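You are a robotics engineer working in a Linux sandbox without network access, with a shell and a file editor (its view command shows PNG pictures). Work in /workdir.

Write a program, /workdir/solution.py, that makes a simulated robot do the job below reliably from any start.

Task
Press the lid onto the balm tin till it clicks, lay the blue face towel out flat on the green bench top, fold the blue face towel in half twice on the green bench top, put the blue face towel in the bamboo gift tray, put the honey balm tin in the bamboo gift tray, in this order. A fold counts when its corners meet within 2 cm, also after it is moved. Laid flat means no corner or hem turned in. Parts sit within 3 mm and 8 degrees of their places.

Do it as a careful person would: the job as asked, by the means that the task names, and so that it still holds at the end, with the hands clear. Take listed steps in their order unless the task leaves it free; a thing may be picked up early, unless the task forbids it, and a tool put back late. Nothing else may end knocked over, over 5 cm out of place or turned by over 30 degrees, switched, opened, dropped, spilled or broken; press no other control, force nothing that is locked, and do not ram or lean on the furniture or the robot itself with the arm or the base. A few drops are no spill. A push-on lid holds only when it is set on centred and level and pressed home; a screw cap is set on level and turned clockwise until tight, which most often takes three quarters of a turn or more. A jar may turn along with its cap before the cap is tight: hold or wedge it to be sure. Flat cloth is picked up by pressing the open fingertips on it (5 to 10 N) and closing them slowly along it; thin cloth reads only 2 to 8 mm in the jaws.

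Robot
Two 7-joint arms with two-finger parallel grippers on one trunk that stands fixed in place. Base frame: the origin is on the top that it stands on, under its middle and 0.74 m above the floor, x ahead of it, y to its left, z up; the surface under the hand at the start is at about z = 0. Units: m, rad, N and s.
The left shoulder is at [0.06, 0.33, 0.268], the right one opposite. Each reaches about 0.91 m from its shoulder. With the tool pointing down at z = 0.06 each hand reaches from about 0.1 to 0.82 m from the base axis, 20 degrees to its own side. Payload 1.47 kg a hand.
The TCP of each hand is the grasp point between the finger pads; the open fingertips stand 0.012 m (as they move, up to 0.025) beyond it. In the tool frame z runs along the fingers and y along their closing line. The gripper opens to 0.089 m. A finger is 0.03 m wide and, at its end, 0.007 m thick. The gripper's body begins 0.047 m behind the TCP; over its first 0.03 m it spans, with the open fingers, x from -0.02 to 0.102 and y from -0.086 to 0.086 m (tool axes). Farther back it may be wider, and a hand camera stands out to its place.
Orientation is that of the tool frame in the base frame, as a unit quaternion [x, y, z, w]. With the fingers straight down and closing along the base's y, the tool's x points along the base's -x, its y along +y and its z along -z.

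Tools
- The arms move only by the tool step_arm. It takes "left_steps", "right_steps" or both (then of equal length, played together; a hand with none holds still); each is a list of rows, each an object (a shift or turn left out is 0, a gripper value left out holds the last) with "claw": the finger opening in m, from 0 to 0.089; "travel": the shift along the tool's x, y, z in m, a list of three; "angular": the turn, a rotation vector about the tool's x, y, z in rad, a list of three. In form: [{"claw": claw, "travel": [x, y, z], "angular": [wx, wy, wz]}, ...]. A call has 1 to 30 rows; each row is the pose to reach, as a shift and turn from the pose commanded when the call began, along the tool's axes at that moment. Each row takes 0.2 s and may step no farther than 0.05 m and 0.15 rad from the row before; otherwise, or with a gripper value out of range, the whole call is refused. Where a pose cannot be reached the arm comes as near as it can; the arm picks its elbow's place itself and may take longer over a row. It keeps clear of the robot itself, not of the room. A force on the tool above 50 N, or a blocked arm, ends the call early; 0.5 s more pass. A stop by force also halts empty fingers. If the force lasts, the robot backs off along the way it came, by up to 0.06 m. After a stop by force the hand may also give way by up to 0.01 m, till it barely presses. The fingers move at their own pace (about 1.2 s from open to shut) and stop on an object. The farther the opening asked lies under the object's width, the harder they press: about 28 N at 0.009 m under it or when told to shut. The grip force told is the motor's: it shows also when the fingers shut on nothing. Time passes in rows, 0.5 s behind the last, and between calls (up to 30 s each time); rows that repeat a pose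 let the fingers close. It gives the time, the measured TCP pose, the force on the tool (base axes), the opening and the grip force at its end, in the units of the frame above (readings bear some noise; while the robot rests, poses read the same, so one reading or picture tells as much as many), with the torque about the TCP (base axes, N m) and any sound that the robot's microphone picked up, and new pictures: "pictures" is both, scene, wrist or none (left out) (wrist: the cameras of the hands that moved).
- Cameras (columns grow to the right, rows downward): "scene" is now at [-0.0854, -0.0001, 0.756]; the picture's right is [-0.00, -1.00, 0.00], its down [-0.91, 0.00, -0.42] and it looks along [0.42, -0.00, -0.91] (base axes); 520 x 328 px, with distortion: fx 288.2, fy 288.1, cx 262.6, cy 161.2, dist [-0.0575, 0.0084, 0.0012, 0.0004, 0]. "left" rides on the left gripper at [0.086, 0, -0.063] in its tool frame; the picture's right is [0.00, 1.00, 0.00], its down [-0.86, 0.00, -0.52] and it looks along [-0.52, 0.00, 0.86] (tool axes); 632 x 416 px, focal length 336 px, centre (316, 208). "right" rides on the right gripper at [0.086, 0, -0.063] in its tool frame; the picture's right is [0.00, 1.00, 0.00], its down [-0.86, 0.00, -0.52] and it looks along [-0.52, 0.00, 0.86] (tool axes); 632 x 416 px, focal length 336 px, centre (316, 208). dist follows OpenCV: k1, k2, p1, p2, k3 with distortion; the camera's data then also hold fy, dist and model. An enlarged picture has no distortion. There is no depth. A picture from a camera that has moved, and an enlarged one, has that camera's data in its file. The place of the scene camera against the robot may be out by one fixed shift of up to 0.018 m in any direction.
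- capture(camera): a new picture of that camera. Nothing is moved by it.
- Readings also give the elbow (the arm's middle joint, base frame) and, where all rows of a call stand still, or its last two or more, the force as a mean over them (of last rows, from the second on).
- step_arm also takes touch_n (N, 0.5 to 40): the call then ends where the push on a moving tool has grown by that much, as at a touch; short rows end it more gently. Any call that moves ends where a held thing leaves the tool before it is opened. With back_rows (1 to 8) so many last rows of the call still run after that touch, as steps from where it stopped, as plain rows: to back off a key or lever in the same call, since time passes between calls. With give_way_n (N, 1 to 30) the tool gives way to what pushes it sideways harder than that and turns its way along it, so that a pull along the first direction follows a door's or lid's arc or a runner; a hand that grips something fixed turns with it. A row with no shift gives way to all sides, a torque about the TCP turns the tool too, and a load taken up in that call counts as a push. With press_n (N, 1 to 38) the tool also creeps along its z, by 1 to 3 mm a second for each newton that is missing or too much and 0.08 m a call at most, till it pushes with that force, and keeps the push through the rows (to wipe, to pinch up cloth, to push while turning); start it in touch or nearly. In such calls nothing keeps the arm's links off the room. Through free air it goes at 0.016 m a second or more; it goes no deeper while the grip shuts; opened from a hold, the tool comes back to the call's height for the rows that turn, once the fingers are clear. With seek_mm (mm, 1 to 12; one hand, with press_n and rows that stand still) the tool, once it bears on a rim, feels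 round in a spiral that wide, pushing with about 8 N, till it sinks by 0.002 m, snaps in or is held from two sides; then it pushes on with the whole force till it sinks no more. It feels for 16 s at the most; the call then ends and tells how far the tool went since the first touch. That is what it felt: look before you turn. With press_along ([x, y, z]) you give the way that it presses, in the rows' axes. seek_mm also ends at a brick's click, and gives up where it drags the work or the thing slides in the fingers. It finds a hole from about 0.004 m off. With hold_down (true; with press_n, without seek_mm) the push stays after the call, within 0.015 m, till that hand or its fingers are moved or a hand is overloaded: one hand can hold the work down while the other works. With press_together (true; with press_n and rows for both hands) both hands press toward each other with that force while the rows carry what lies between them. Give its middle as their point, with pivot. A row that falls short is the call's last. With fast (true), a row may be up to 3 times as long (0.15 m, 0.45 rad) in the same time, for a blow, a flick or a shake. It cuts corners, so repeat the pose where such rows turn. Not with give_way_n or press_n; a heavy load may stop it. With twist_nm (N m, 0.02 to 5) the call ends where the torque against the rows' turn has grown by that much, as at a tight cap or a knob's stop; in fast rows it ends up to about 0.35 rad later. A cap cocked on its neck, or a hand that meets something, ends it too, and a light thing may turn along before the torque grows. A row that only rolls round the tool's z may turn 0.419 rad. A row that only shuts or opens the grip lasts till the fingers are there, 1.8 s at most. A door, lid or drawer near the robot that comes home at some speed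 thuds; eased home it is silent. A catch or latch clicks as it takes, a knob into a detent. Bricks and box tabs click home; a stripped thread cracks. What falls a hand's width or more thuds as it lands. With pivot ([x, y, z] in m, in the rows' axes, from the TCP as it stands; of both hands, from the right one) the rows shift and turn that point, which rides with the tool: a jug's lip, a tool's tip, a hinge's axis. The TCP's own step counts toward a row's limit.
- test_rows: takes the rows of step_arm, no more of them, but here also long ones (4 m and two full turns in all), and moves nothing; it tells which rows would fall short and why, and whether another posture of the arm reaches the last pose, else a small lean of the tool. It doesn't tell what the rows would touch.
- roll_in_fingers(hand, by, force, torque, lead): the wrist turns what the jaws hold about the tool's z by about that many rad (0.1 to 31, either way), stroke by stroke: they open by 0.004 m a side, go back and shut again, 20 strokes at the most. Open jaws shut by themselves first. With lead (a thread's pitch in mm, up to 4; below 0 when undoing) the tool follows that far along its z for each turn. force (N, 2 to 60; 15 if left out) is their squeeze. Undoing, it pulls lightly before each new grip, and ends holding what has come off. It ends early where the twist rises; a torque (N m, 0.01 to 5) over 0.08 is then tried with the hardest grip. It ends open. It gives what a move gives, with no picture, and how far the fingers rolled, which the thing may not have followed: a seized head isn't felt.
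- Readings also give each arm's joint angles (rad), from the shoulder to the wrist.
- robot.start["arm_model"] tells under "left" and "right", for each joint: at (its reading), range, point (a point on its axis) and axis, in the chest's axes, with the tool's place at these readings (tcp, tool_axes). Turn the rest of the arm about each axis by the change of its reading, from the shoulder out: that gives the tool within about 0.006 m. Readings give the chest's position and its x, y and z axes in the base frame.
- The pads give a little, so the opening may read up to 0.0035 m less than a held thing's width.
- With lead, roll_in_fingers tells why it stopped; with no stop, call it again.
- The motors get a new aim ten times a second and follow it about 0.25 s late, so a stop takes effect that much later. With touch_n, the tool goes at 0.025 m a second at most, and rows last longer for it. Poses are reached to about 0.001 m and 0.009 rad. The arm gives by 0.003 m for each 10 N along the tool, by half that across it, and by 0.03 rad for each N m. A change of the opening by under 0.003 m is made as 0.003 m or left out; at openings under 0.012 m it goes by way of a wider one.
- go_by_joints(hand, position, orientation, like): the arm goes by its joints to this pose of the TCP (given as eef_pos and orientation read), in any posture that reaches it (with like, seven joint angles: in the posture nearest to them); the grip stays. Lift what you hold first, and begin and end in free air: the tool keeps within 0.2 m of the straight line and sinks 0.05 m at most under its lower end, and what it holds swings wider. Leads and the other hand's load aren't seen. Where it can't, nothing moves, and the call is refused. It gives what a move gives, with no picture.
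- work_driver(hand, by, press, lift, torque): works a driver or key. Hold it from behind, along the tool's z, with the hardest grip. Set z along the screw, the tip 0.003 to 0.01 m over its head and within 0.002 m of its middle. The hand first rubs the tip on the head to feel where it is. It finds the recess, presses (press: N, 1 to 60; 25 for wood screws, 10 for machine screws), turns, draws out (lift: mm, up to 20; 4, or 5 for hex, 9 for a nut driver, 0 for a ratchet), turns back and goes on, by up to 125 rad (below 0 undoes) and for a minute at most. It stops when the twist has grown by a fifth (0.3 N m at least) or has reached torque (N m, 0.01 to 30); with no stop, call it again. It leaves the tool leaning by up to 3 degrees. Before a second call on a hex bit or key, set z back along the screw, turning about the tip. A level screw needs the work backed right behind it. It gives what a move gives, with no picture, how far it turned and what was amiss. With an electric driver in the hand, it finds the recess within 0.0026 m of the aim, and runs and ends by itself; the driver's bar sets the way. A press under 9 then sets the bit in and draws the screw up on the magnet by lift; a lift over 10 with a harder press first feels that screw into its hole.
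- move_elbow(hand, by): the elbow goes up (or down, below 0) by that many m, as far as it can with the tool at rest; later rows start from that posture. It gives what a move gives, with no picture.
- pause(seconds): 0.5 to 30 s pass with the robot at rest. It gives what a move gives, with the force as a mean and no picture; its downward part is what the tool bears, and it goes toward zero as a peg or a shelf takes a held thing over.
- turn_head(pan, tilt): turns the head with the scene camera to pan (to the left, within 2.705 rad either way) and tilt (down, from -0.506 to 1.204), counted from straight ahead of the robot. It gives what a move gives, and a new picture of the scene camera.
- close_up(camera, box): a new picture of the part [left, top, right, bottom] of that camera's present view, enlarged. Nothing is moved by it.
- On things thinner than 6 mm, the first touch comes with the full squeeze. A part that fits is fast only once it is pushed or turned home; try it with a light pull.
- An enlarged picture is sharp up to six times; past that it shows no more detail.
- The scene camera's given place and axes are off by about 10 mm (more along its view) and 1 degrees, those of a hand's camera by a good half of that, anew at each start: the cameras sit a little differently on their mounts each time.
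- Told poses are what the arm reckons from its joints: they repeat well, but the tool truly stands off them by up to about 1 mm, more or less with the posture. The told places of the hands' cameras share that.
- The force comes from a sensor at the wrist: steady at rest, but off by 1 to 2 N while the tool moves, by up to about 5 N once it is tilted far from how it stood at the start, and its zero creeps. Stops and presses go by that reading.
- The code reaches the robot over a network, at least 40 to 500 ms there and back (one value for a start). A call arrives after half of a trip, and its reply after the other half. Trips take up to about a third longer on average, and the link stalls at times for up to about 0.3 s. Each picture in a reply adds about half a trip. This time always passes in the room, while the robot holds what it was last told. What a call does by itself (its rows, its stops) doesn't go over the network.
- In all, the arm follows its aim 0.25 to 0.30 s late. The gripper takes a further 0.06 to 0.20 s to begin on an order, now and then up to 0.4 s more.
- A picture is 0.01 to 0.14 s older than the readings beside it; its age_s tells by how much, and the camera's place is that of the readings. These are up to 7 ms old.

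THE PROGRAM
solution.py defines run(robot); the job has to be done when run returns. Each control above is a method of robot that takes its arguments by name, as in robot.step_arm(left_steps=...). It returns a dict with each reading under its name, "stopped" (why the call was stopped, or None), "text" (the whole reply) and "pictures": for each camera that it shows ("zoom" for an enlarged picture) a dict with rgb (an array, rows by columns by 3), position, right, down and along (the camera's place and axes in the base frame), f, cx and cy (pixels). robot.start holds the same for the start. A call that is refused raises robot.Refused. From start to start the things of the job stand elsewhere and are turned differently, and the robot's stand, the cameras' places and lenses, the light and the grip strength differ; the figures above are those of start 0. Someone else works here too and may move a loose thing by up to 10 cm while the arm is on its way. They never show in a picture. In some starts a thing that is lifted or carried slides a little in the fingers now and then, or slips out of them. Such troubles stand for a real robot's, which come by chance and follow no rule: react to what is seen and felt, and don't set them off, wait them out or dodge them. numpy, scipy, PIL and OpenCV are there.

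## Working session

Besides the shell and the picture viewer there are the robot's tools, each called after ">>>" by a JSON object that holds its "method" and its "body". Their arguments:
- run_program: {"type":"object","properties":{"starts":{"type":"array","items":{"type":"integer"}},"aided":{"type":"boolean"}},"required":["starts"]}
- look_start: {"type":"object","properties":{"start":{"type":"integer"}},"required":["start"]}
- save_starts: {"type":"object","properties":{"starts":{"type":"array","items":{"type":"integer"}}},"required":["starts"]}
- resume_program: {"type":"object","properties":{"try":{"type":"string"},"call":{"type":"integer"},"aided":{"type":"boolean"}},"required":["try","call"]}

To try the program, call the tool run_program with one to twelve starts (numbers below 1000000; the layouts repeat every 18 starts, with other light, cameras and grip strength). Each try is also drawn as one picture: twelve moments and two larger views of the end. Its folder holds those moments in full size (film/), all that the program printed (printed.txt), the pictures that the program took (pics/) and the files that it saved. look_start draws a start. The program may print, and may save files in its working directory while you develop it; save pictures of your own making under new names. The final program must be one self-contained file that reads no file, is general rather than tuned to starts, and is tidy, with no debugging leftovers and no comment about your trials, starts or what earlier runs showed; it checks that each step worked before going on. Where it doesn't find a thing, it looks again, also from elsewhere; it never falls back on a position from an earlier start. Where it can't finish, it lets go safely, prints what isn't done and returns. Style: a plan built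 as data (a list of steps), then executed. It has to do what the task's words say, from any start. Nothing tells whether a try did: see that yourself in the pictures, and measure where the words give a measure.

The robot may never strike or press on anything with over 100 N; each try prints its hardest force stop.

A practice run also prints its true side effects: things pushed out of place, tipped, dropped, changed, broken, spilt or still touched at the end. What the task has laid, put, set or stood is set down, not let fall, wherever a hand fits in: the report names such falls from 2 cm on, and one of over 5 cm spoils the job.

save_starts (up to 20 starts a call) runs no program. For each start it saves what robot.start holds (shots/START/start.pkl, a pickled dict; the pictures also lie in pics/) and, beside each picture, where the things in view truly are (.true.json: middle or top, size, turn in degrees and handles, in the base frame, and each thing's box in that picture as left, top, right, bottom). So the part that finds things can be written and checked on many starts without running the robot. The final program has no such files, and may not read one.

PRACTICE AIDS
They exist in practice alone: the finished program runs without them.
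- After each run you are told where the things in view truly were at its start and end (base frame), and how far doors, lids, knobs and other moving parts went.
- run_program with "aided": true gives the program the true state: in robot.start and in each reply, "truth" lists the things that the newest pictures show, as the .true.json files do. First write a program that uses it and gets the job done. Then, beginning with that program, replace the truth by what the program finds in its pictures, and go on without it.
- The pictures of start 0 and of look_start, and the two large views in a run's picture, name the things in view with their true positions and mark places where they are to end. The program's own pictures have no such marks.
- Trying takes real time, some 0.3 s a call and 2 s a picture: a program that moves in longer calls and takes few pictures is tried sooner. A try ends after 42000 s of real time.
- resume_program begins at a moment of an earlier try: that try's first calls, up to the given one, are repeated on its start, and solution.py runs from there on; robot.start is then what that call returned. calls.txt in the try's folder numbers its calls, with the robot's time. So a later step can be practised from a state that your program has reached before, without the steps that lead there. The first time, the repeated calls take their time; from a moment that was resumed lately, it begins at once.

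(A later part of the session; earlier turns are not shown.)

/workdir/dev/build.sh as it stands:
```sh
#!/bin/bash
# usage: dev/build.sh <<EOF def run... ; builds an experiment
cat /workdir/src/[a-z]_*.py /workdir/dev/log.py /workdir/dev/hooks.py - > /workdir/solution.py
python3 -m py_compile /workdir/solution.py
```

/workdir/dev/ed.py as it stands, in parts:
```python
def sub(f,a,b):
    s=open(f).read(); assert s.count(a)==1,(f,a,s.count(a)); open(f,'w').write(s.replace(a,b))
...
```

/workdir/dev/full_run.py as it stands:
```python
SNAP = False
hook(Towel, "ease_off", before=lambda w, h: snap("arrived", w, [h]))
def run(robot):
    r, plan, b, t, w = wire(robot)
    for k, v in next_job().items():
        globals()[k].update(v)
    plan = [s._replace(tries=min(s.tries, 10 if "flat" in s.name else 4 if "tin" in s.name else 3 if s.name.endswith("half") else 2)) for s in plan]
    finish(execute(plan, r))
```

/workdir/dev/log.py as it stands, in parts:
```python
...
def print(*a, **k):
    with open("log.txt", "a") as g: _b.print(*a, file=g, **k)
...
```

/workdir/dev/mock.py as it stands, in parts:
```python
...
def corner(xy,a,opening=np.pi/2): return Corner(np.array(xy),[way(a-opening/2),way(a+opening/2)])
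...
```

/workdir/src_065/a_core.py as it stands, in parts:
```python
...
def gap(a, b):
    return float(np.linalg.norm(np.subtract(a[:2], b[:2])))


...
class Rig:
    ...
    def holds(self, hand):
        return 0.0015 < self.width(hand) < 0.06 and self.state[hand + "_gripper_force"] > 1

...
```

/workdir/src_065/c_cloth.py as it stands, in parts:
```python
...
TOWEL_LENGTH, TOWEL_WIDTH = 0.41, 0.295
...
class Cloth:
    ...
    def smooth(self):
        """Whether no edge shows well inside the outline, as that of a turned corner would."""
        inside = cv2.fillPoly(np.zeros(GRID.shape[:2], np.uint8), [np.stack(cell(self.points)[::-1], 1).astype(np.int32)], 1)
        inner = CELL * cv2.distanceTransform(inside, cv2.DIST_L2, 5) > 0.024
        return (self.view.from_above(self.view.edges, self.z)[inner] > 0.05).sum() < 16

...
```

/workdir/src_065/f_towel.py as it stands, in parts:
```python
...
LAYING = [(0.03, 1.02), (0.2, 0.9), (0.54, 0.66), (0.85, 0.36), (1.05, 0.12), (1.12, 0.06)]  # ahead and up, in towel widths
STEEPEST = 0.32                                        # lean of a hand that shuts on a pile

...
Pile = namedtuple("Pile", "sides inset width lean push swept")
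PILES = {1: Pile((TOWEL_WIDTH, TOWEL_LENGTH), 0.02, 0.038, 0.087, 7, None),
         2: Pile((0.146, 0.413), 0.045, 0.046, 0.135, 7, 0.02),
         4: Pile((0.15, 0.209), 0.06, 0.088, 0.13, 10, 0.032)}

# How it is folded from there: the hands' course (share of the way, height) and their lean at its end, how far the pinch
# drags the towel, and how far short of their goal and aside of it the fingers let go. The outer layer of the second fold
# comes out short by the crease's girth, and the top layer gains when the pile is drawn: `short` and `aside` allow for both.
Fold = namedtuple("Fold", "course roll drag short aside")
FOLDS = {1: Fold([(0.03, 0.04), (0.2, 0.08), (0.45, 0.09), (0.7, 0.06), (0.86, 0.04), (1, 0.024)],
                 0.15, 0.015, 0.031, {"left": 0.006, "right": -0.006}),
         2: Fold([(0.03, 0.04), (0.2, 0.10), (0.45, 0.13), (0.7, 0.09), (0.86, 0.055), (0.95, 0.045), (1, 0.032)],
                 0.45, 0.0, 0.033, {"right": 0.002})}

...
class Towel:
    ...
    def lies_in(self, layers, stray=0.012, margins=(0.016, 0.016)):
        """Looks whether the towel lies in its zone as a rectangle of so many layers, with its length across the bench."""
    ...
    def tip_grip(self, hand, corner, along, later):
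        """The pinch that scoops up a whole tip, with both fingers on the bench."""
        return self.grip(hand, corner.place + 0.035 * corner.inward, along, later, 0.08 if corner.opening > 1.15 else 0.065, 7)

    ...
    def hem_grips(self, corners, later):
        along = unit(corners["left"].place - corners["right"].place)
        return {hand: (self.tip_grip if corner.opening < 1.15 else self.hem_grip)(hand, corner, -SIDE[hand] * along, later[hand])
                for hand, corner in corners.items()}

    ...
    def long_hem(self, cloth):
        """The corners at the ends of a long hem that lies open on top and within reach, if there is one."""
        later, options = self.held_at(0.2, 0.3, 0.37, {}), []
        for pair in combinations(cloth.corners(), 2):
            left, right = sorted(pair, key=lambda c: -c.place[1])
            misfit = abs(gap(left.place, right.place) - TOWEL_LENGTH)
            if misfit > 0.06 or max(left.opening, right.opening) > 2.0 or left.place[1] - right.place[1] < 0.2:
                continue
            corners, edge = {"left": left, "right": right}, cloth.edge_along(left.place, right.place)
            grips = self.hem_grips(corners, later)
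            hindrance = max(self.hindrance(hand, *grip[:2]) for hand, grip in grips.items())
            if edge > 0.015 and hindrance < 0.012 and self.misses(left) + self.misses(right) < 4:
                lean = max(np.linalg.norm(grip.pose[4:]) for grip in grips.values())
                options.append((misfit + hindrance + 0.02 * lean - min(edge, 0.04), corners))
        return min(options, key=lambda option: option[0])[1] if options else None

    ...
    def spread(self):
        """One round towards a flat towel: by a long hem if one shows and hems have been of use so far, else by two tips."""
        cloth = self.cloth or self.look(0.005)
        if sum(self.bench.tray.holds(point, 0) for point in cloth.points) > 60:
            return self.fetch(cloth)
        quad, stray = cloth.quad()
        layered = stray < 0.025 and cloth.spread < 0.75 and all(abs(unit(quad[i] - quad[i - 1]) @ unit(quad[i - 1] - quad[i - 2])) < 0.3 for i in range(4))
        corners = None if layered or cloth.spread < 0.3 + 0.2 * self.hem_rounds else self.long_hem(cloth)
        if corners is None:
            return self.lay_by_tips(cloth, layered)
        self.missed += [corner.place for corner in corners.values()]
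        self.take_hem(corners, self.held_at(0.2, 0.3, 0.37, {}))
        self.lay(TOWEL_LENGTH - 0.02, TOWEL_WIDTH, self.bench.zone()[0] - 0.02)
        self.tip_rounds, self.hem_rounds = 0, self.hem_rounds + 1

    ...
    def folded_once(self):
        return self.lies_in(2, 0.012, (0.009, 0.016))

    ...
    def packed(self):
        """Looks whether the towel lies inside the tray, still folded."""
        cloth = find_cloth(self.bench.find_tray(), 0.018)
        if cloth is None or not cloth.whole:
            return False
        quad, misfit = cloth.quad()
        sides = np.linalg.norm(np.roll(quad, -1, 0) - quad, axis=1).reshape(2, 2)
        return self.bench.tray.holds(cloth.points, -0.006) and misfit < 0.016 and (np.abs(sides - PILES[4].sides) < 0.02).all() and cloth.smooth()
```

```bash
cd /workdir && cat dev/folds.py; python3 dev/folds.py runs/065_*
```

```text
import sys,re,os,numpy as np
np.set_printoptions(precision=0,suppress=True,linewidth=220)
# A = near left, B = far left, C = far right, D = near right, as the towel last lay flat
for run in sys.argv[1:]:
    f=run+'/log.txt' if os.path.exists(run+'/log.txt') else run+'/printed.txt'
    order=None; stage=''; print('==',run)
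    fmt=lambda v:'(%3.0f %3.0f z%2.0f)'%tuple(v)
    for l in open(f):
        if not l.startswith((' ','[')): stage=l.strip()
        m=re.match(r'\s+OWN (\w+) (\[\[.*\]\])',l)
        if 'pinched' in l and '|' in l: ws=re.findall(r'w=([\d.]+) g=([\d.]+)',l)
        if 'lies_in' in l or 'packed' in l and l.startswith('['): verdict='True' in l; sides=re.findall(r'sides \[(.*?)\] stray ([\d.]+)',l)
        if not m: continue
        tag,o=m[1],np.array(eval(m[2]))*1000
        if tag=='lies1' and verdict:
            c=o.mean(0); order=np.argsort([-(np.arctan2(p[1]-c[1],p[0]-c[0])) for p in o])
        if order is None: continue
        A,B,C,D=o[order]; rel=lambda p,q:np.r_[(p-q)[:2],p[2]]
        if tag=='lies2' and stage=='fold the towel in half': print('  fold1',verdict,ws,'A-B',fmt(rel(A,B)),'D-C',fmt(rel(D,C)),'B',B[:2],'C',C[:2],sides)
        if tag=='lies4' and stage.endswith('again') or tag in('packed','end') and stage.startswith(('put','take')):
            d=o[:,None,:2]-o[None,:,:2]
            print('  %-6s'%tag,verdict,ws,'A',fmt(rel(A,B)),'D',fmt(rel(D,B)),'C',fmt(rel(C,B)),'Bz %.0f'%B[2],'max %.0f'%np.linalg.norm(d,axis=-1).max(),sides if tag=='lies4' else '')
== runs/065_start162
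  fold1 True [('0.0063', '17.8'), ('0.0046', '27.8')] A-B ( -1  -6 z14) D-C ( -7   0 z23) B [580.  34.] C [ 605. -382.] [('0.148 0.416 0.147 0.421', '0.0059')]
  lies4  True [('0.0073', '25.9')] A ( -4 -10 z19) D ( -1  -5 z13) C ( -1  -4 z 3) Bz 29 max 11 [('0.151 0.211 0.148 0.202', '0.0079')]
  packed False [('0.0185', '25.1')] A ( -7 -14 z24) D ( -3 -11 z19) C ( -2 -12 z 8) Bz 34 max 16 
  fold1 True [('0.0046', '28.2'), ('0.0049', '18.1')] A-B (  4  -6 z13) D-C ( -5  -7 z24) B [613.  22.] C [ 571. -391.] [('0.147 0.422 0.144 0.42 ', '0.0035')]
  lies4  True [('0.0077', '25.0')] A (  3 -14 z15) D (  8  -8 z12) C (  7  -1 z 3) Bz 31 max 14 [('0.145 0.218 0.147 0.203', '0.0048')]
  packed True [('0.0171', '27.6')] A (  1 -19 z21) D (  6 -14 z18) C (  5 -11 z 8) Bz 35 max 19 
  end    True [('0.0171', '27.6')] A (  1 -19 z21) D (  6 -14 z18) C (  5 -11 z 8) Bz 35 max 19 
== runs/065_start165
  fold1 True [('0.0039', '28.5'), ('0.0043', '27.8')] A-B (  2 -10 z13) D-C ( -1  -6 z15) B [579. 105.] C [ 577. -311.] [('0.147 0.421 0.144 0.418', '0.0046')]
  lies4  True [('0.007', '23.3')] A ( -4 -10 z16) D (  0  -5 z11) C (  0   1 z 5) Bz 27 max 12 [('0.151 0.216 0.148 0.206', '0.0070')]
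  packed True [('0.0191', '26.3')] A ( -5 -11 z22) D ( -2  -8 z16) C ( -5 -10 z10) Bz 32 max 12 
  end    True [('0.0191', '26.3')] A ( -5 -11 z22) D ( -2  -8 z16) C ( -5 -10 z10) Bz 32 max 12 
== runs/065_start168
  fold1 True [('0.0039', '27.8'), ('0.0047', '19.2')] A-B (  0  -7 z15) D-C ( -6  -6 z21) B [ 573. -155.] C [ 579. -571.] [('0.144 0.424 0.146 0.419', '0.0065')]
  lies4  True [('0.0073', '25.6')] A ( -2  -8 z18) D ( -1  -6 z12) C (  1   0 z 3) Bz 28 max 9 [('0.15  0.212 0.149 0.204', '0.0052')]
  packed True [('0.02', '24.7')] A ( -5  -9 z23) D ( -4  -6 z17) C ( -2   4 z 8) Bz 33 max 13 
  end    True [('0.02', '24.7')] A ( -5  -9 z23) D ( -4  -6 z17) C ( -2   4 z 8) Bz 33 max 13 
== runs/065_start169
  fold1 True [('0.0047', '28.3'), ('0.0047', '16.5')] A-B (  1  -8 z20) D-C ( -3  -4 z14) B [596.  57.] C [ 581. -359.] [('0.145 0.419 0.147 0.417', '0.0038')]
  lies4  True [('0.0079', '21.7')] A (  3  -3 z15) D ( -3   0 z10) C (  0   5 z 3) Bz 27 max 9 [('0.149 0.209 0.148 0.203', '0.0025')]
  packed False [('0.0184', '27.1')] A (  6  -3 z20) D ( -1  -1 z15) C (  2   2 z 8) Bz 34 max 7 
  fold1 False [('0.0043', '28.3'), ('0.0047', '19.3')] A-B (  5 -10 z18) D-C ( -3  -7 z16) B [616.  50.] C [ 574. -365.] [('0.149 0.424 0.144 0.418', '0.0055')]
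  fold1 True [('0.0065', '18.9'), ('0.0068', '17.8')] A-B (  3  -6 z10) D-C ( -5  -2 z14) B [580.  65.] C [ 582. -352.] [('0.145 0.421 0.148 0.421', '0.0068')]
  lies4  True [('0.0101', '28.0')] A (  2 -11 z21) D ( -2  -5 z 9) C (  4  -2 z 4) Bz 28 max 11 [('0.15  0.216 0.145 0.206', '0.0035')]
  packed False [('0.0173', '26.9')] A ( -3 -13 z26) D ( -7  -8 z14) C ( -3  -6 z 9) Bz 30 max 13 
== runs/065_start170
  fold1 True [('0.0043', '27.8'), ('0.0043', '27.9')] A-B (  5  -8 z18) D-C ( -1  -6 z16) B [ 498. -103.] C [ 509. -521.] [('0.147 0.422 0.141 0.418', '0.0039')]
  lies4  True [('0.0076', '25.1')] A (  4  -5 z15) D (  2  -4 z 9) C (  1   2 z 3) Bz 26 max 8 [('0.143 0.212 0.145 0.208', '0.0037')]
  packed True [('0.0187', '26.0')] A (  4 -13 z20) D (  2 -10 z15) C (  2  -7 z 8) Bz 31 max 14 
  end    True [('0.0187', '26.0')] A (  4 -13 z20) D (  2 -10 z15) C (  2  -7 z 8) Bz 31 max 14 
== runs/065_start171
  fold1 True [('0.0064', '10.4'), ('0.0048', '21.5')] A-B ( -1  -6 z13) D-C ( -8  -1 z21) B [578.  40.] C [ 613. -374.] [('0.147 0.413 0.144 0.417', '0.0032')]
  lies4  True [('0.0081', '21.3')] A ( -5 -15 z17) D ( -2  -7 z12) C (  2  -6 z 4) Bz 27 max 16 [('0.149 0.212 0.149 0.203', '0.0087')]
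  packed False [('0.0196', '20.8')] A ( -9 -17 z23) D ( -6 -13 z17) C ( -3 -13 z 9) Bz 33 max 19 
  fold1 True [('0.0048', '21.9'), ('0.0048', '22.0')] A-B (  4 -11 z16) D-C ( -2  -3 z17) B [581.  43.] C [ 582. -376.] [('0.147 0.419 0.145 0.42 ', '0.0033')]
  lies4  True [('0.0085', '20.4')] A (  4  -3 z15) D (  4  -1 z10) C (  4   2 z 4) Bz 26 max 5 [('0.153 0.207 0.144 0.204', '0.0059')]
  packed False [('0.0192', '21.6')] A (  4  -4 z20) D (  6  -2 z15) C (  6   1 z 9) Bz 32 max 6 
  fold1 True [('0.006', '7.5'), ('0.0044', '21.8')] A-B (  3 -10 z15) D-C ( -6  -5 z19) B [616.  32.] C [ 577. -384.] [('0.144 0.421 0.146 0.418', '0.0045')]
== runs/065_start173
  fold1 True [('0.0031', '28.2'), ('0.0044', '28.1')] A-B ( -2  -8 z16) D-C ( -1  -5 z14) B [579.  61.] C [ 598. -355.] [('0.147 0.421 0.145 0.418', '0.0049')]
  lies4  True [('0.0075', '23.6')] A ( -5 -12 z12) D ( -1  -7 z 9) C ( -1  -2 z 3) Bz 27 max 13 [('0.149 0.216 0.149 0.206', '0.0088')]
  packed True [('0.0163', '27.0')] A ( -9 -11 z18) D ( -4  -6 z14) C ( -5  -4 z 8) Bz 32 max 14 
  end    True [('0.0163', '27.0')] A ( -9 -11 z18) D ( -4  -6 z14) C ( -5  -4 z 8) Bz 32 max 14 
== runs/065_start174
  fold1 True [('0.0068', '4.2'), ('0.0048', '16.9')] A-B (  5 -10 z20) D-C (  0  -6 z16) B [539. 150.] C [ 543. -268.] [('0.148 0.423 0.146 0.421', '0.0034')]
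  lies4  True [('0.0077', '23.0')] A (  6  -2 z16) D (  2  -1 z10) C (  1   4 z 3) Bz 25 max 8 [('0.148 0.21  0.147 0.21 ', '0.0042')]
  packed False [('0.0185', '22.7')] A (  6  -1 z21) D (  1   1 z15) C (  1   3 z 8) Bz 32 max 6 
  fold1 True [('0.0048', '17.0'), ('0.0044', '24.9')] A-B (  6  -7 z16) D-C (  2  -4 z19) B [542. 150.] C [ 542. -267.] [('0.145 0.42  0.147 0.42 ', '0.0046')]
  lies4  True [('0.0079', '19.2')] A (  4 -12 z14) D (  8  -5 z10) C (  3  -2 z 4) Bz 29 max 13 [('0.146 0.217 0.148 0.205', '0.0049')]
  packed True [('0.018', '22.8')] A ( -2 -15 z20) D (  2  -9 z15) C ( -4  -7 z 9) Bz 34 max 15 
  end    True [('0.018', '22.8')] A ( -2 -15 z20) D (  2  -9 z15) C ( -4  -7 z 9) Bz 34 max 15 
== runs/065_start175
== runs/065_start176
  fold1 True [('0.0035', '27.3'), ('0.0045', '28.1')] A-B (  7  -7 z11) D-C ( -2  -7 z15) B [535. 136.] C [ 567. -279.] [('0.147 0.42  0.144 0.419', '0.0042')]
  lies4  True [('0.0077', '21.9')] A (  4  -9 z19) D (  5  -6 z10) C (  6   0 z 4) Bz 28 max 10 [('0.146 0.215 0.146 0.205', '0.0031')]
  packed False [('0.0176', '27.9')] A (  1 -14 z25) D (  2 -12 z14) C (  1 -10 z 8) Bz 35 max 14 
  fold1 True [('0.0045', '27.4'), ('0.0045', '28.4')] A-B (  4  -7 z23) D-C (  0  -6 z18) B [532. 145.] C [ 557. -271.] [('0.148 0.418 0.145 0.421', '0.0034')]
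  lies4  True [('0.0077', '25.1')] A (  7  -3 z15) D (  1  -3 z11) C ( -1   3 z 3) Bz 29 max 10 [('0.148 0.207 0.15  0.211', '0.0045')]
  packed False [('0.0166', '26.3')] A (  6  -2 z20) D ( -1  -3 z16) C ( -3  -1 z 8) Bz 36 max 9 
== runs/065_start177
  fold1 True [('0.006', '10.6'), ('0.0064', '3.9')] A-B (  3 -13 z12) D-C ( -6 -10 z17) B [548. 142.] C [ 547. -274.] [('0.146 0.427 0.145 0.416', '0.0063')]
  lies4  True [('0.008', '25.1')] A (  2  -3 z17) D (  7  -5 z11) C ( 12   5 z 3) Bz 28 max 13 [('0.149 0.207 0.152 0.203', '0.0040')]
  packed True [('0.0204', '23.6')] A (  2  -3 z22) D (  8  -5 z16) C ( 10   5 z 8) Bz 33 max 11 
  end    True [('0.0204', '23.6')] A (  2  -3 z22) D (  8  -5 z16) C ( 10   5 z 8) Bz 33 max 11 
== runs/065_start178
  fold1 True [('0.0036', '24.6'), ('0.006', '7.0')] A-B (  6  -8 z12) D-C ( -3  -3 z18) B [575. 113.] C [ 606. -303.] [('0.146 0.418 0.146 0.417', '0.0050')]
  lies4  True [('0.0072', '22.4')] A (  3  -7 z19) D (  2  -7 z10) C (  3  -3 z 3) Bz 29 max 8 [('0.148 0.213 0.145 0.205', '0.0042')]
  packed False [('0.0184', '25.3')] A ( -5 -13 z25) D ( -5 -11 z15) C ( -7  -8 z 8) Bz 34 max 14 
  fold1 True [('0.0048', '24.8'), ('0.0052', '15.9')] A-B (  4  -4 z20) D-C (  1  -1 z18) B [575. 104.] C [ 580. -314.] [('0.146 0.419 0.147 0.422', '0.0036')]
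  lies4  True [('0.0076', '22.6')] A (  3  -6 z17) D (  0  -3 z11) C ( -3  -1 z 3) Bz 27 max 8 [('0.148 0.212 0.147 0.208', '0.0036')]
  packed False [('0.0192', '21.8')] A (  1 -15 z22) D ( -2 -12 z16) C ( -4 -12 z 8) Bz 32 max 15 
  fold1 True [('0.0068', '17.6'), ('0.0044', '25.1')] A-B (  5 -12 z11) D-C ( -6  -4 z22) B [614. 102.] C [ 575. -313.] [('0.146 0.419 0.146 0.42 ', '0.0042')]
```

```bash
cd /workdir && cat > dev/folds2.py <<'EOF'
import sys,re,os,numpy as np
np.set_printoptions(precision=0,suppress=True,linewidth=220)
for run in sys.argv[1:]:
    f=run+'/log.txt' if os.path.exists(run+'/log.txt') else run+'/printed.txt'
    order=None; stage=''; line=''
    fmt=lambda v:'(%3.0f %3.0f %3.0f)'%tuple(v)
    for l in open(f):
        if not l.startswith((' ','[')): stage=l.strip()
        m=re.match(r'\s+OWN (\w+) (\[\[.*\]\])',l)
        if l.startswith('[') and '| ' in l:
            mm=re.search(r'\| . \[(.*?)\]',l)
            if mm: H=np.array([float(x) for x in mm[1].split()])[:3]*1000
            n=l.split(']')[0][1:]
        if 'lies_in' in l: verdict='True' in l
        if not m: continue
        tag,o=m[1],np.array(eval(m[2]))*1000
        if tag=='lies1' and verdict:
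            c=o.mean(0); order=np.argsort([-(np.arctan2(p[1]-c[1],p[0]-c[0])) for p in o])
        if order is None: continue
        A,B,C,D=o[order]
        if tag=='lies2' and stage=='fold the towel in half': line=run[5:]+' f1 '+fmt(A-B)
        if stage.endswith('again'):
            if tag=='pinched': line+=' pin[%s] A-H'%n+fmt(A-H)+' B-H'+fmt(B-H)
            if tag=='releasing': line+=' rel[%s] A-H'%n+fmt(A-H)+' B-H'+fmt(B-H)+' H-C'+fmt(H-C)
            if tag=='lies4': line+=' end A-C'+fmt(A-C)+' B-C'+fmt(B-C)
        if stage.startswith('put the towel'):
            if tag in('pinched','arrived','packed'): line+=' %s %3.0f/%3.0f'%(tag[:3],(A-C)[1],(B-C)[1])
            if tag=='packed': print(line)
EOF
python3 dev/folds2.py runs/065_*
```

```text
065_start162 f1 ( -1  -6  11) pin[225] A-H( 39  15  26) B-H( 34  18  -1) rel[229] A-H( 43  -9  25) B-H( 38  17   5) H-C(-46  30  29) end A-C( -3  -6  16) B-C(  1   4  26) pin  -5/  6 arr  -1/ 12 pac  -2/ 12
065_start162 f1 (  4  -6   9) pin[354] A-H( 43   5  27) B-H( 35   9  -2) rel[358] A-H( 40 -22  24) B-H( 35  12   6) H-C(-43  32  29) end A-C( -4 -13  12) B-C( -7   1  28) pin -13/  5 arr  -8/ 11 pac  -8/ 11
065_start165 f1 (  2 -10   6) pin[173] A-H( 40   7  27) B-H( 38  18   2) rel[177] A-H( 40 -13  24) B-H( 39  12   9) H-C(-45  29  26) end A-C( -4 -11  11) B-C(  0  -1  22) pin -11/  1 arr  -1/  9 pac  -1/ 10
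065_start168 f1 (  0  -7   6) pin[195] A-H( 37   5  31) B-H( 39  14   2) rel[199] A-H( 40 -13  26) B-H( 40  11   8) H-C(-45  28  28) end A-C( -3  -8  15) B-C( -1   0  25) pin  -7/  3 arr -12/ -6 pac -13/ -4
065_start169 f1 (  1  -8  17) pin[141] A-H( 39   4  36) B-H( 40   6   3) rel[145] A-H( 42 -25  20) B-H( 39   4   8) H-C(-41  30  25) end A-C(  3  -8  12) B-C(  0  -5  24) pin  -6/ -2 arr  -5/ -2 pac  -5/ -2
065_start169 f1 (  3  -6   7) pin[366] A-H( 39  17  15) B-H( 38  12  -1) rel[370] A-H( 39   8  18) B-H( 37  11   2) H-C(-44  30  21) end A-C( -2  -9  17) B-C( -4   2  24) pin  -8/  3 arr  -8/  4 pac  -7/  6
065_start170 f1 (  5  -8  15) pin[285] A-H( 44   9  31) B-H( 37  11  -1) rel[289] A-H( 47 -25  11) B-H( 38   8  -1) H-C(-46  29  26) end A-C(  3  -7  12) B-C( -1  -2  23) pin  -6/  3 arr  -6/  7 pac  -6/  7
065_start171 f1 ( -1  -6   5) pin[137] A-H( 38  10  32) B-H( 35  20   2) rel[141] A-H( 39 -10  29) B-H( 37  16   9) H-C(-48  31  27) end A-C( -7  -9  13) B-C( -2   6  23) pin  -8/  8 arr  -4/ 11 pac  -4/ 13
065_start171 f1 (  4 -11  13) pin[288] A-H( 42   2  28) B-H( 36  12  -1) rel[292] A-H( 43 -20  20) B-H( 38   8   5) H-C(-44  29  23) end A-C(  0  -5  11) B-C( -4  -2  22) pin  -3/  0 arr  -5/ -3 pac  -5/ -1
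065_start173 f1 ( -2  -8   9) pin[148] A-H( 37   6  28) B-H( 37  20   1) rel[152] A-H( 39 -13  24) B-H( 40  15   9) H-C(-45  28  29) end A-C( -4 -10   9) B-C(  1   2  24) pin -10/  5 arr  -7/  3 pac  -7/  4
065_start174 f1 (  5 -10  17) pin[171] A-H( 47   7  28) B-H( 37  15  -1) rel[175] A-H( 47 -23  15) B-H( 39   9   3) H-C(-44  27  24) end A-C(  5  -6  13) B-C( -1  -4  22) pin  -7/ -3 arr  -5/ -4 pac  -4/ -3
065_start174 f1 (  6  -7  11) pin[373] A-H( 41   0  34) B-H( 35  14   0) rel[377] A-H( 42 -23  19) B-H( 36  11   5) H-C(-43  31  26) end A-C(  1 -10  10) B-C( -3   2  25) pin  -9/  5 arr  -9/  5 pac  -8/  7
065_start176 f1 (  7  -7   5) pin[148] A-H( 40  11  27) B-H( 32  16   0) rel[152] A-H( 42 -14  25) B-H( 35  11   9) H-C(-48  26  28) end A-C( -2  -9  15) B-C( -6   0  24) pin  -9/  4 arr  -4/ 10 pac  -4/ 10
065_start176 f1 (  4  -7  20) pin[337] A-H( 47  17  29) B-H( 33  20  -1) rel[347] A-H( 53 -20  19) B-H( 37  13   5) H-C(-47  25  24) end A-C(  8  -6  12) B-C(  1  -3  26) pin  -6/ -1 arr  -2/  0 pac  -1/  1
065_start177 f1 (  3 -13   5) pin[142] A-H( 40   4  27) B-H( 37  15   2) rel[152] A-H( 40 -12  24) B-H( 38  10   9) H-C(-54  26  28) end A-C(-10  -8  14) B-C(-12  -5  25) pin  -7/ -3 arr  -8/ -6 pac  -8/ -5
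065_start178 f1 (  6  -8   6) pin[181] A-H( 40  10  27) B-H( 37  14   1) rel[185] A-H( 44 -12  20) B-H( 38  12   5) H-C(-46  29  29) end A-C(  0  -4  16) B-C( -3   3  26) pin  -2/  7 arr  -5/  8 pac  -5/  8
065_start178 f1 (  4  -4  17) pin[360] A-H( 45  17  28) B-H( 37  16  -1) rel[364] A-H( 51 -22  11) B-H( 39  10  -2) H-C(-44  31  28) end A-C(  6  -5  14) B-C(  3   1  24) pin  -4/  6 arr  -4/ 11 pac  -3/ 12
```

```bash
cd /workdir && cat dev/ed.py && python3 - <<'EOF'
exec(open('dev/ed.py').read())
sub(F,"2: Pile((0.146, 0.413),","2: Pile((0.146, 0.421),")
sub(F,"return self.lies_in(2, 0.012, (0.009, 0.016))","return self.lies_in(2, 0.012, (0.009, 0.013))")
sub(F,'''0.15, 0.015, 0.031, {"left": 0.006, "right": -0.006}),''','''0.15, 0.015, 0.031, {"left": 0.01, "right": -0.007}),''')
sub(F,'''0.45, 0.0, 0.033, {"right": 0.002})}''','''0.45, 0.0, 0.032, {"right": 0.002})}''')
sub(F,'''# How it is folded from there: the hands' course (share of the way, height) and their lean at its end, how far the pinch
# drags the towel, and how far short of their goal and aside of it the fingers let go. The outer layer of the second fold
# comes out short by the crease's girth, and the top layer gains when the pile is drawn: `short` and `aside` allow for both.
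''','''PACKED_SIDES = (0.148, 0.192)

# How it is folded from there: the hands' course (share of the way, height) and their lean at its end, how far the pinch
# drags the towel, and how far short of their goal and aside of it the fingers let go. The first fold is laid a little
# aside, because the outer layer of the second one comes out short by the crease's girth.
''')
sub(F,"0.032)}\n\nPACKED_SIDES","0.032)}\nPACKED_SIDES")
sub(F,'''        return self.bench.tray.holds(cloth.points, -0.006) and misfit < 0.016 and (np.abs(sides - PILES[4].sides) < 0.02).all() and cloth.smooth()''',
'''        return (self.bench.tray.holds(cloth.points, -0.006) and misfit < 0.016 and cloth.smooth()
                and (np.abs(sides - PACKED_SIDES) < (0.02, 0.03)).all())''')
sub(F,"STEEPEST = 0.32 ","SHARP = 1.15                                           # a corner that opens by less is a bunched tip\nSTEEPEST = 0.32 ")
sub(F,"0.08 if corner.opening > 1.15 else 0.065","0.065 if corner.opening < SHARP else 0.08")
sub(F,"corner.opening < 1.15 else self.hem_grip","corner.opening < SHARP else self.hem_grip")
sub(F,'''            misfit = abs(gap(left.place, right.place) - TOWEL_LENGTH)
            if misfit > 0.06 or max(left.opening, right.opening) > 2.0 or left.place[1] - right.place[1] < 0.2:
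''','''            misfit, openings = abs(gap(left.place, right.place) - TOWEL_LENGTH), sorted(c.opening for c in pair)
            if misfit > 0.06 or not SHARP < openings[1] < 2.0 or left.place[1] - right.place[1] < 0.2:
''')
sub(F,"options.append((misfit + hindrance + 0.02 * lean - min(edge, 0.04), corners))","options.append((misfit + hindrance + 0.02 * lean + 0.025 * (openings[0] < SHARP) - min(edge, 0.04), corners))")
sub(F,"cloth.spread < 0.3 + 0.2 * self.hem_rounds else","cloth.spread < LEAST_SPREAD[self.hem_rounds] else")
sub(F,"SHARP = 1.15 ","LEAST_SPREAD = (0.3, 0.55, 0.8, 0.85, 0.85, np.inf)    # for one more round by a hem, after so many in a row\nSHARP = 1.15 ")
EOF
sed -n 1,35p src/f_towel.py; cat dev/t_packed.py; cat dev/t_replay.py
```

```text
def sub(f,a,b):
    s=open(f).read(); assert s.count(a)==1,(f,a,s.count(a)); open(f,'w').write(s.replace(a,b))
def between(f,a,b,new):
    s=open(f).read(); i=s.index(a); j=s.index(b,i) if b else len(s); open(f,'w').write(s[:i]+new+s[j:])
A,B,C,D,T,F,Z=['/workdir/src/'+n+'.py' for n in 'a_core b_sight c_cloth d_work e_tin f_towel z_plan'.split()]


# ---------------------------------------------------------------- the towel

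HOVER = 0.085
INWARD = {"left": -np.pi / 2, "right": np.pi / 2}      # from each hand to the other, while both hold the towel
TRAILING = [(0, 0.49), (0.08, 0.435), (0.25, 0.355), (0.37, 0.245)]                           # to the right and up
LAYING = [(0.03, 1.02), (0.2, 0.9), (0.54, 0.66), (0.85, 0.36), (1.05, 0.12), (1.12, 0.06)]  # ahead and up, in towel widths
LEAST_SPREAD = (0.3, 0.55, 0.8, 0.85, 0.85, np.inf)    # for one more round by a hem, after so many in a row
SHARP = 1.15                                           # a corner that opens by less is a bunched tip
STEEPEST = 0.32                                        # lean of a hand that shuts on a pile

# How the towel is pinched at a hem when it lies in so many layers: its sides, the grip's distance from the corner,
# the opening, the lean and the push, and the opening down to which the inner finger keeps its place.
Pile = namedtuple("Pile", "sides inset width lean push swept")
PILES = {1: Pile((TOWEL_WIDTH, TOWEL_LENGTH), 0.02, 0.038, 0.087, 7, None),
         2: Pile((0.146, 0.421), 0.045, 0.046, 0.135, 7, 0.02),
         4: Pile((0.15, 0.209), 0.06, 0.088, 0.13, 10, 0.032)}
PACKED_SIDES = (0.148, 0.192)

# How it is folded from there: the hands' course (share of the way, height) and their lean at its end, how far the pinch
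# drags the towel, and how far short of their goal and aside of it the fingers let go. The first fold is laid a little
# aside, because the outer layer of the second one comes out short by the crease's girth.
Fold = namedtuple("Fold", "course roll drag short aside")
FOLDS = {1: Fold([(0.03, 0.04), (0.2, 0.08), (0.45, 0.09), (0.7, 0.06), (0.86, 0.04), (1, 0.024)],
                 0.15, 0.015, 0.031, {"left": 0.01, "right": -0.007}),
         2: Fold([(0.03, 0.04), (0.2, 0.10), (0.45, 0.13), (0.7, 0.09), (0.86, 0.055), (0.95, 0.045), (1, 0.032)],
                 0.45, 0.0, 0.032, {"right": 0.002})}

Grip = namedtuple("Grip", "pose width push")


def sweep(start, width, last):
    """The poses and openings of a leaning hand that shuts or opens at the end of a pile. The finger on the pile stays
    where it is, so that the layers don't slide on each other; the other one sweeps along the bench."""
import sys,re; sys.path.insert(0,'/workdir/dev')
from data import *
ns=load_src(); globals().update({k:v for k,v in ns.items() if not k.startswith('__')})
np.set_printoptions(precision=0,suppress=True,linewidth=200)
out=[]
for run in sys.argv[1:]:
    N={int(m[1]):m[2] for l in open(run+'/log.txt') if (m:=re.match(r'\[(\d+)\].* packed (\w+)',l))}
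    for f,h,p,v,T,t in views(run,ns,lambda t:t['n'] in N):
        tray=find_tray(v); c=find_cloth(v,0.018); quad,mis=c.quad()
        sides=np.linalg.norm(np.roll(quad,-1,0)-quad,axis=1)
        inside = cv2.fillPoly(np.zeros(GRID.shape[:2], np.uint8), [np.stack(cell(c.points)[::-1], 1).astype(np.int32)], 1)
        inner = CELL * cv2.distanceTransform(inside, cv2.DIST_L2, 5) > 0.024
        e=v.from_above(v.edges,c.z)[inner]
        print(f[5:],N[t['n']],'whole',c.whole,'margin',1000*(TRAY_INSIDE/2-np.abs(tray.local(c.points)).max(0)),'misfit %.0f'%(1000*mis),'sides',1000*sides,'edges',(e>0.05).sum(),(e>0.08).sum()); out.append(f)
open('/workdir/v/files.txt','w').write(' '.join(out))
import json,numpy as np,sys
sys.path.insert(0,'/workdir/dev')
from data import *
ns=load_src(); exec(open('/workdir/dev/log.py').read().split('import builtins')[0],ns)
np.set_printoptions(precision=3,suppress=True,linewidth=200)
arms={h:ns['Arm'](ns['_MODEL'],h) for h in ('left','right')}
run,lo,hi,wall=sys.argv[1],int(sys.argv[2]),int(sys.argv[3]),float(sys.argv[4])
S=ns['Surroundings'](np.array([0.69,wall]),np.ones(3),np.ones(3))
for l in open(run+'/rows.jsonl'):
    t=json.loads(l)
    if lo<=t['n']<=hi and 'right' in t['rows']:
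        q=np.array(t['q0']['right']); a=arms['right']; print(t['n'],'q0',q)
        for p in t['rows']['right']:
            q,e=a.follow(q,np.array(p)); print('    ',np.array(p),q,'room %.3f strain %.2f'%a.strain(q,S),'e %.4f'%e)
        q=np.array(t['q1']['right']); print('   real',q,'room %.3f strain %.2f'%a.strain(q,S))
```

```bash
cd /workdir && sed -i 's/10 if "flat"/12 if "flat"/' dev/full_run.py && dev/build.sh < dev/full_run.py && yes 'dict()' | head -12 > dev/queue.txt && rm -rf src_066 && cp -r src src_066
```

```text
(no output)
```

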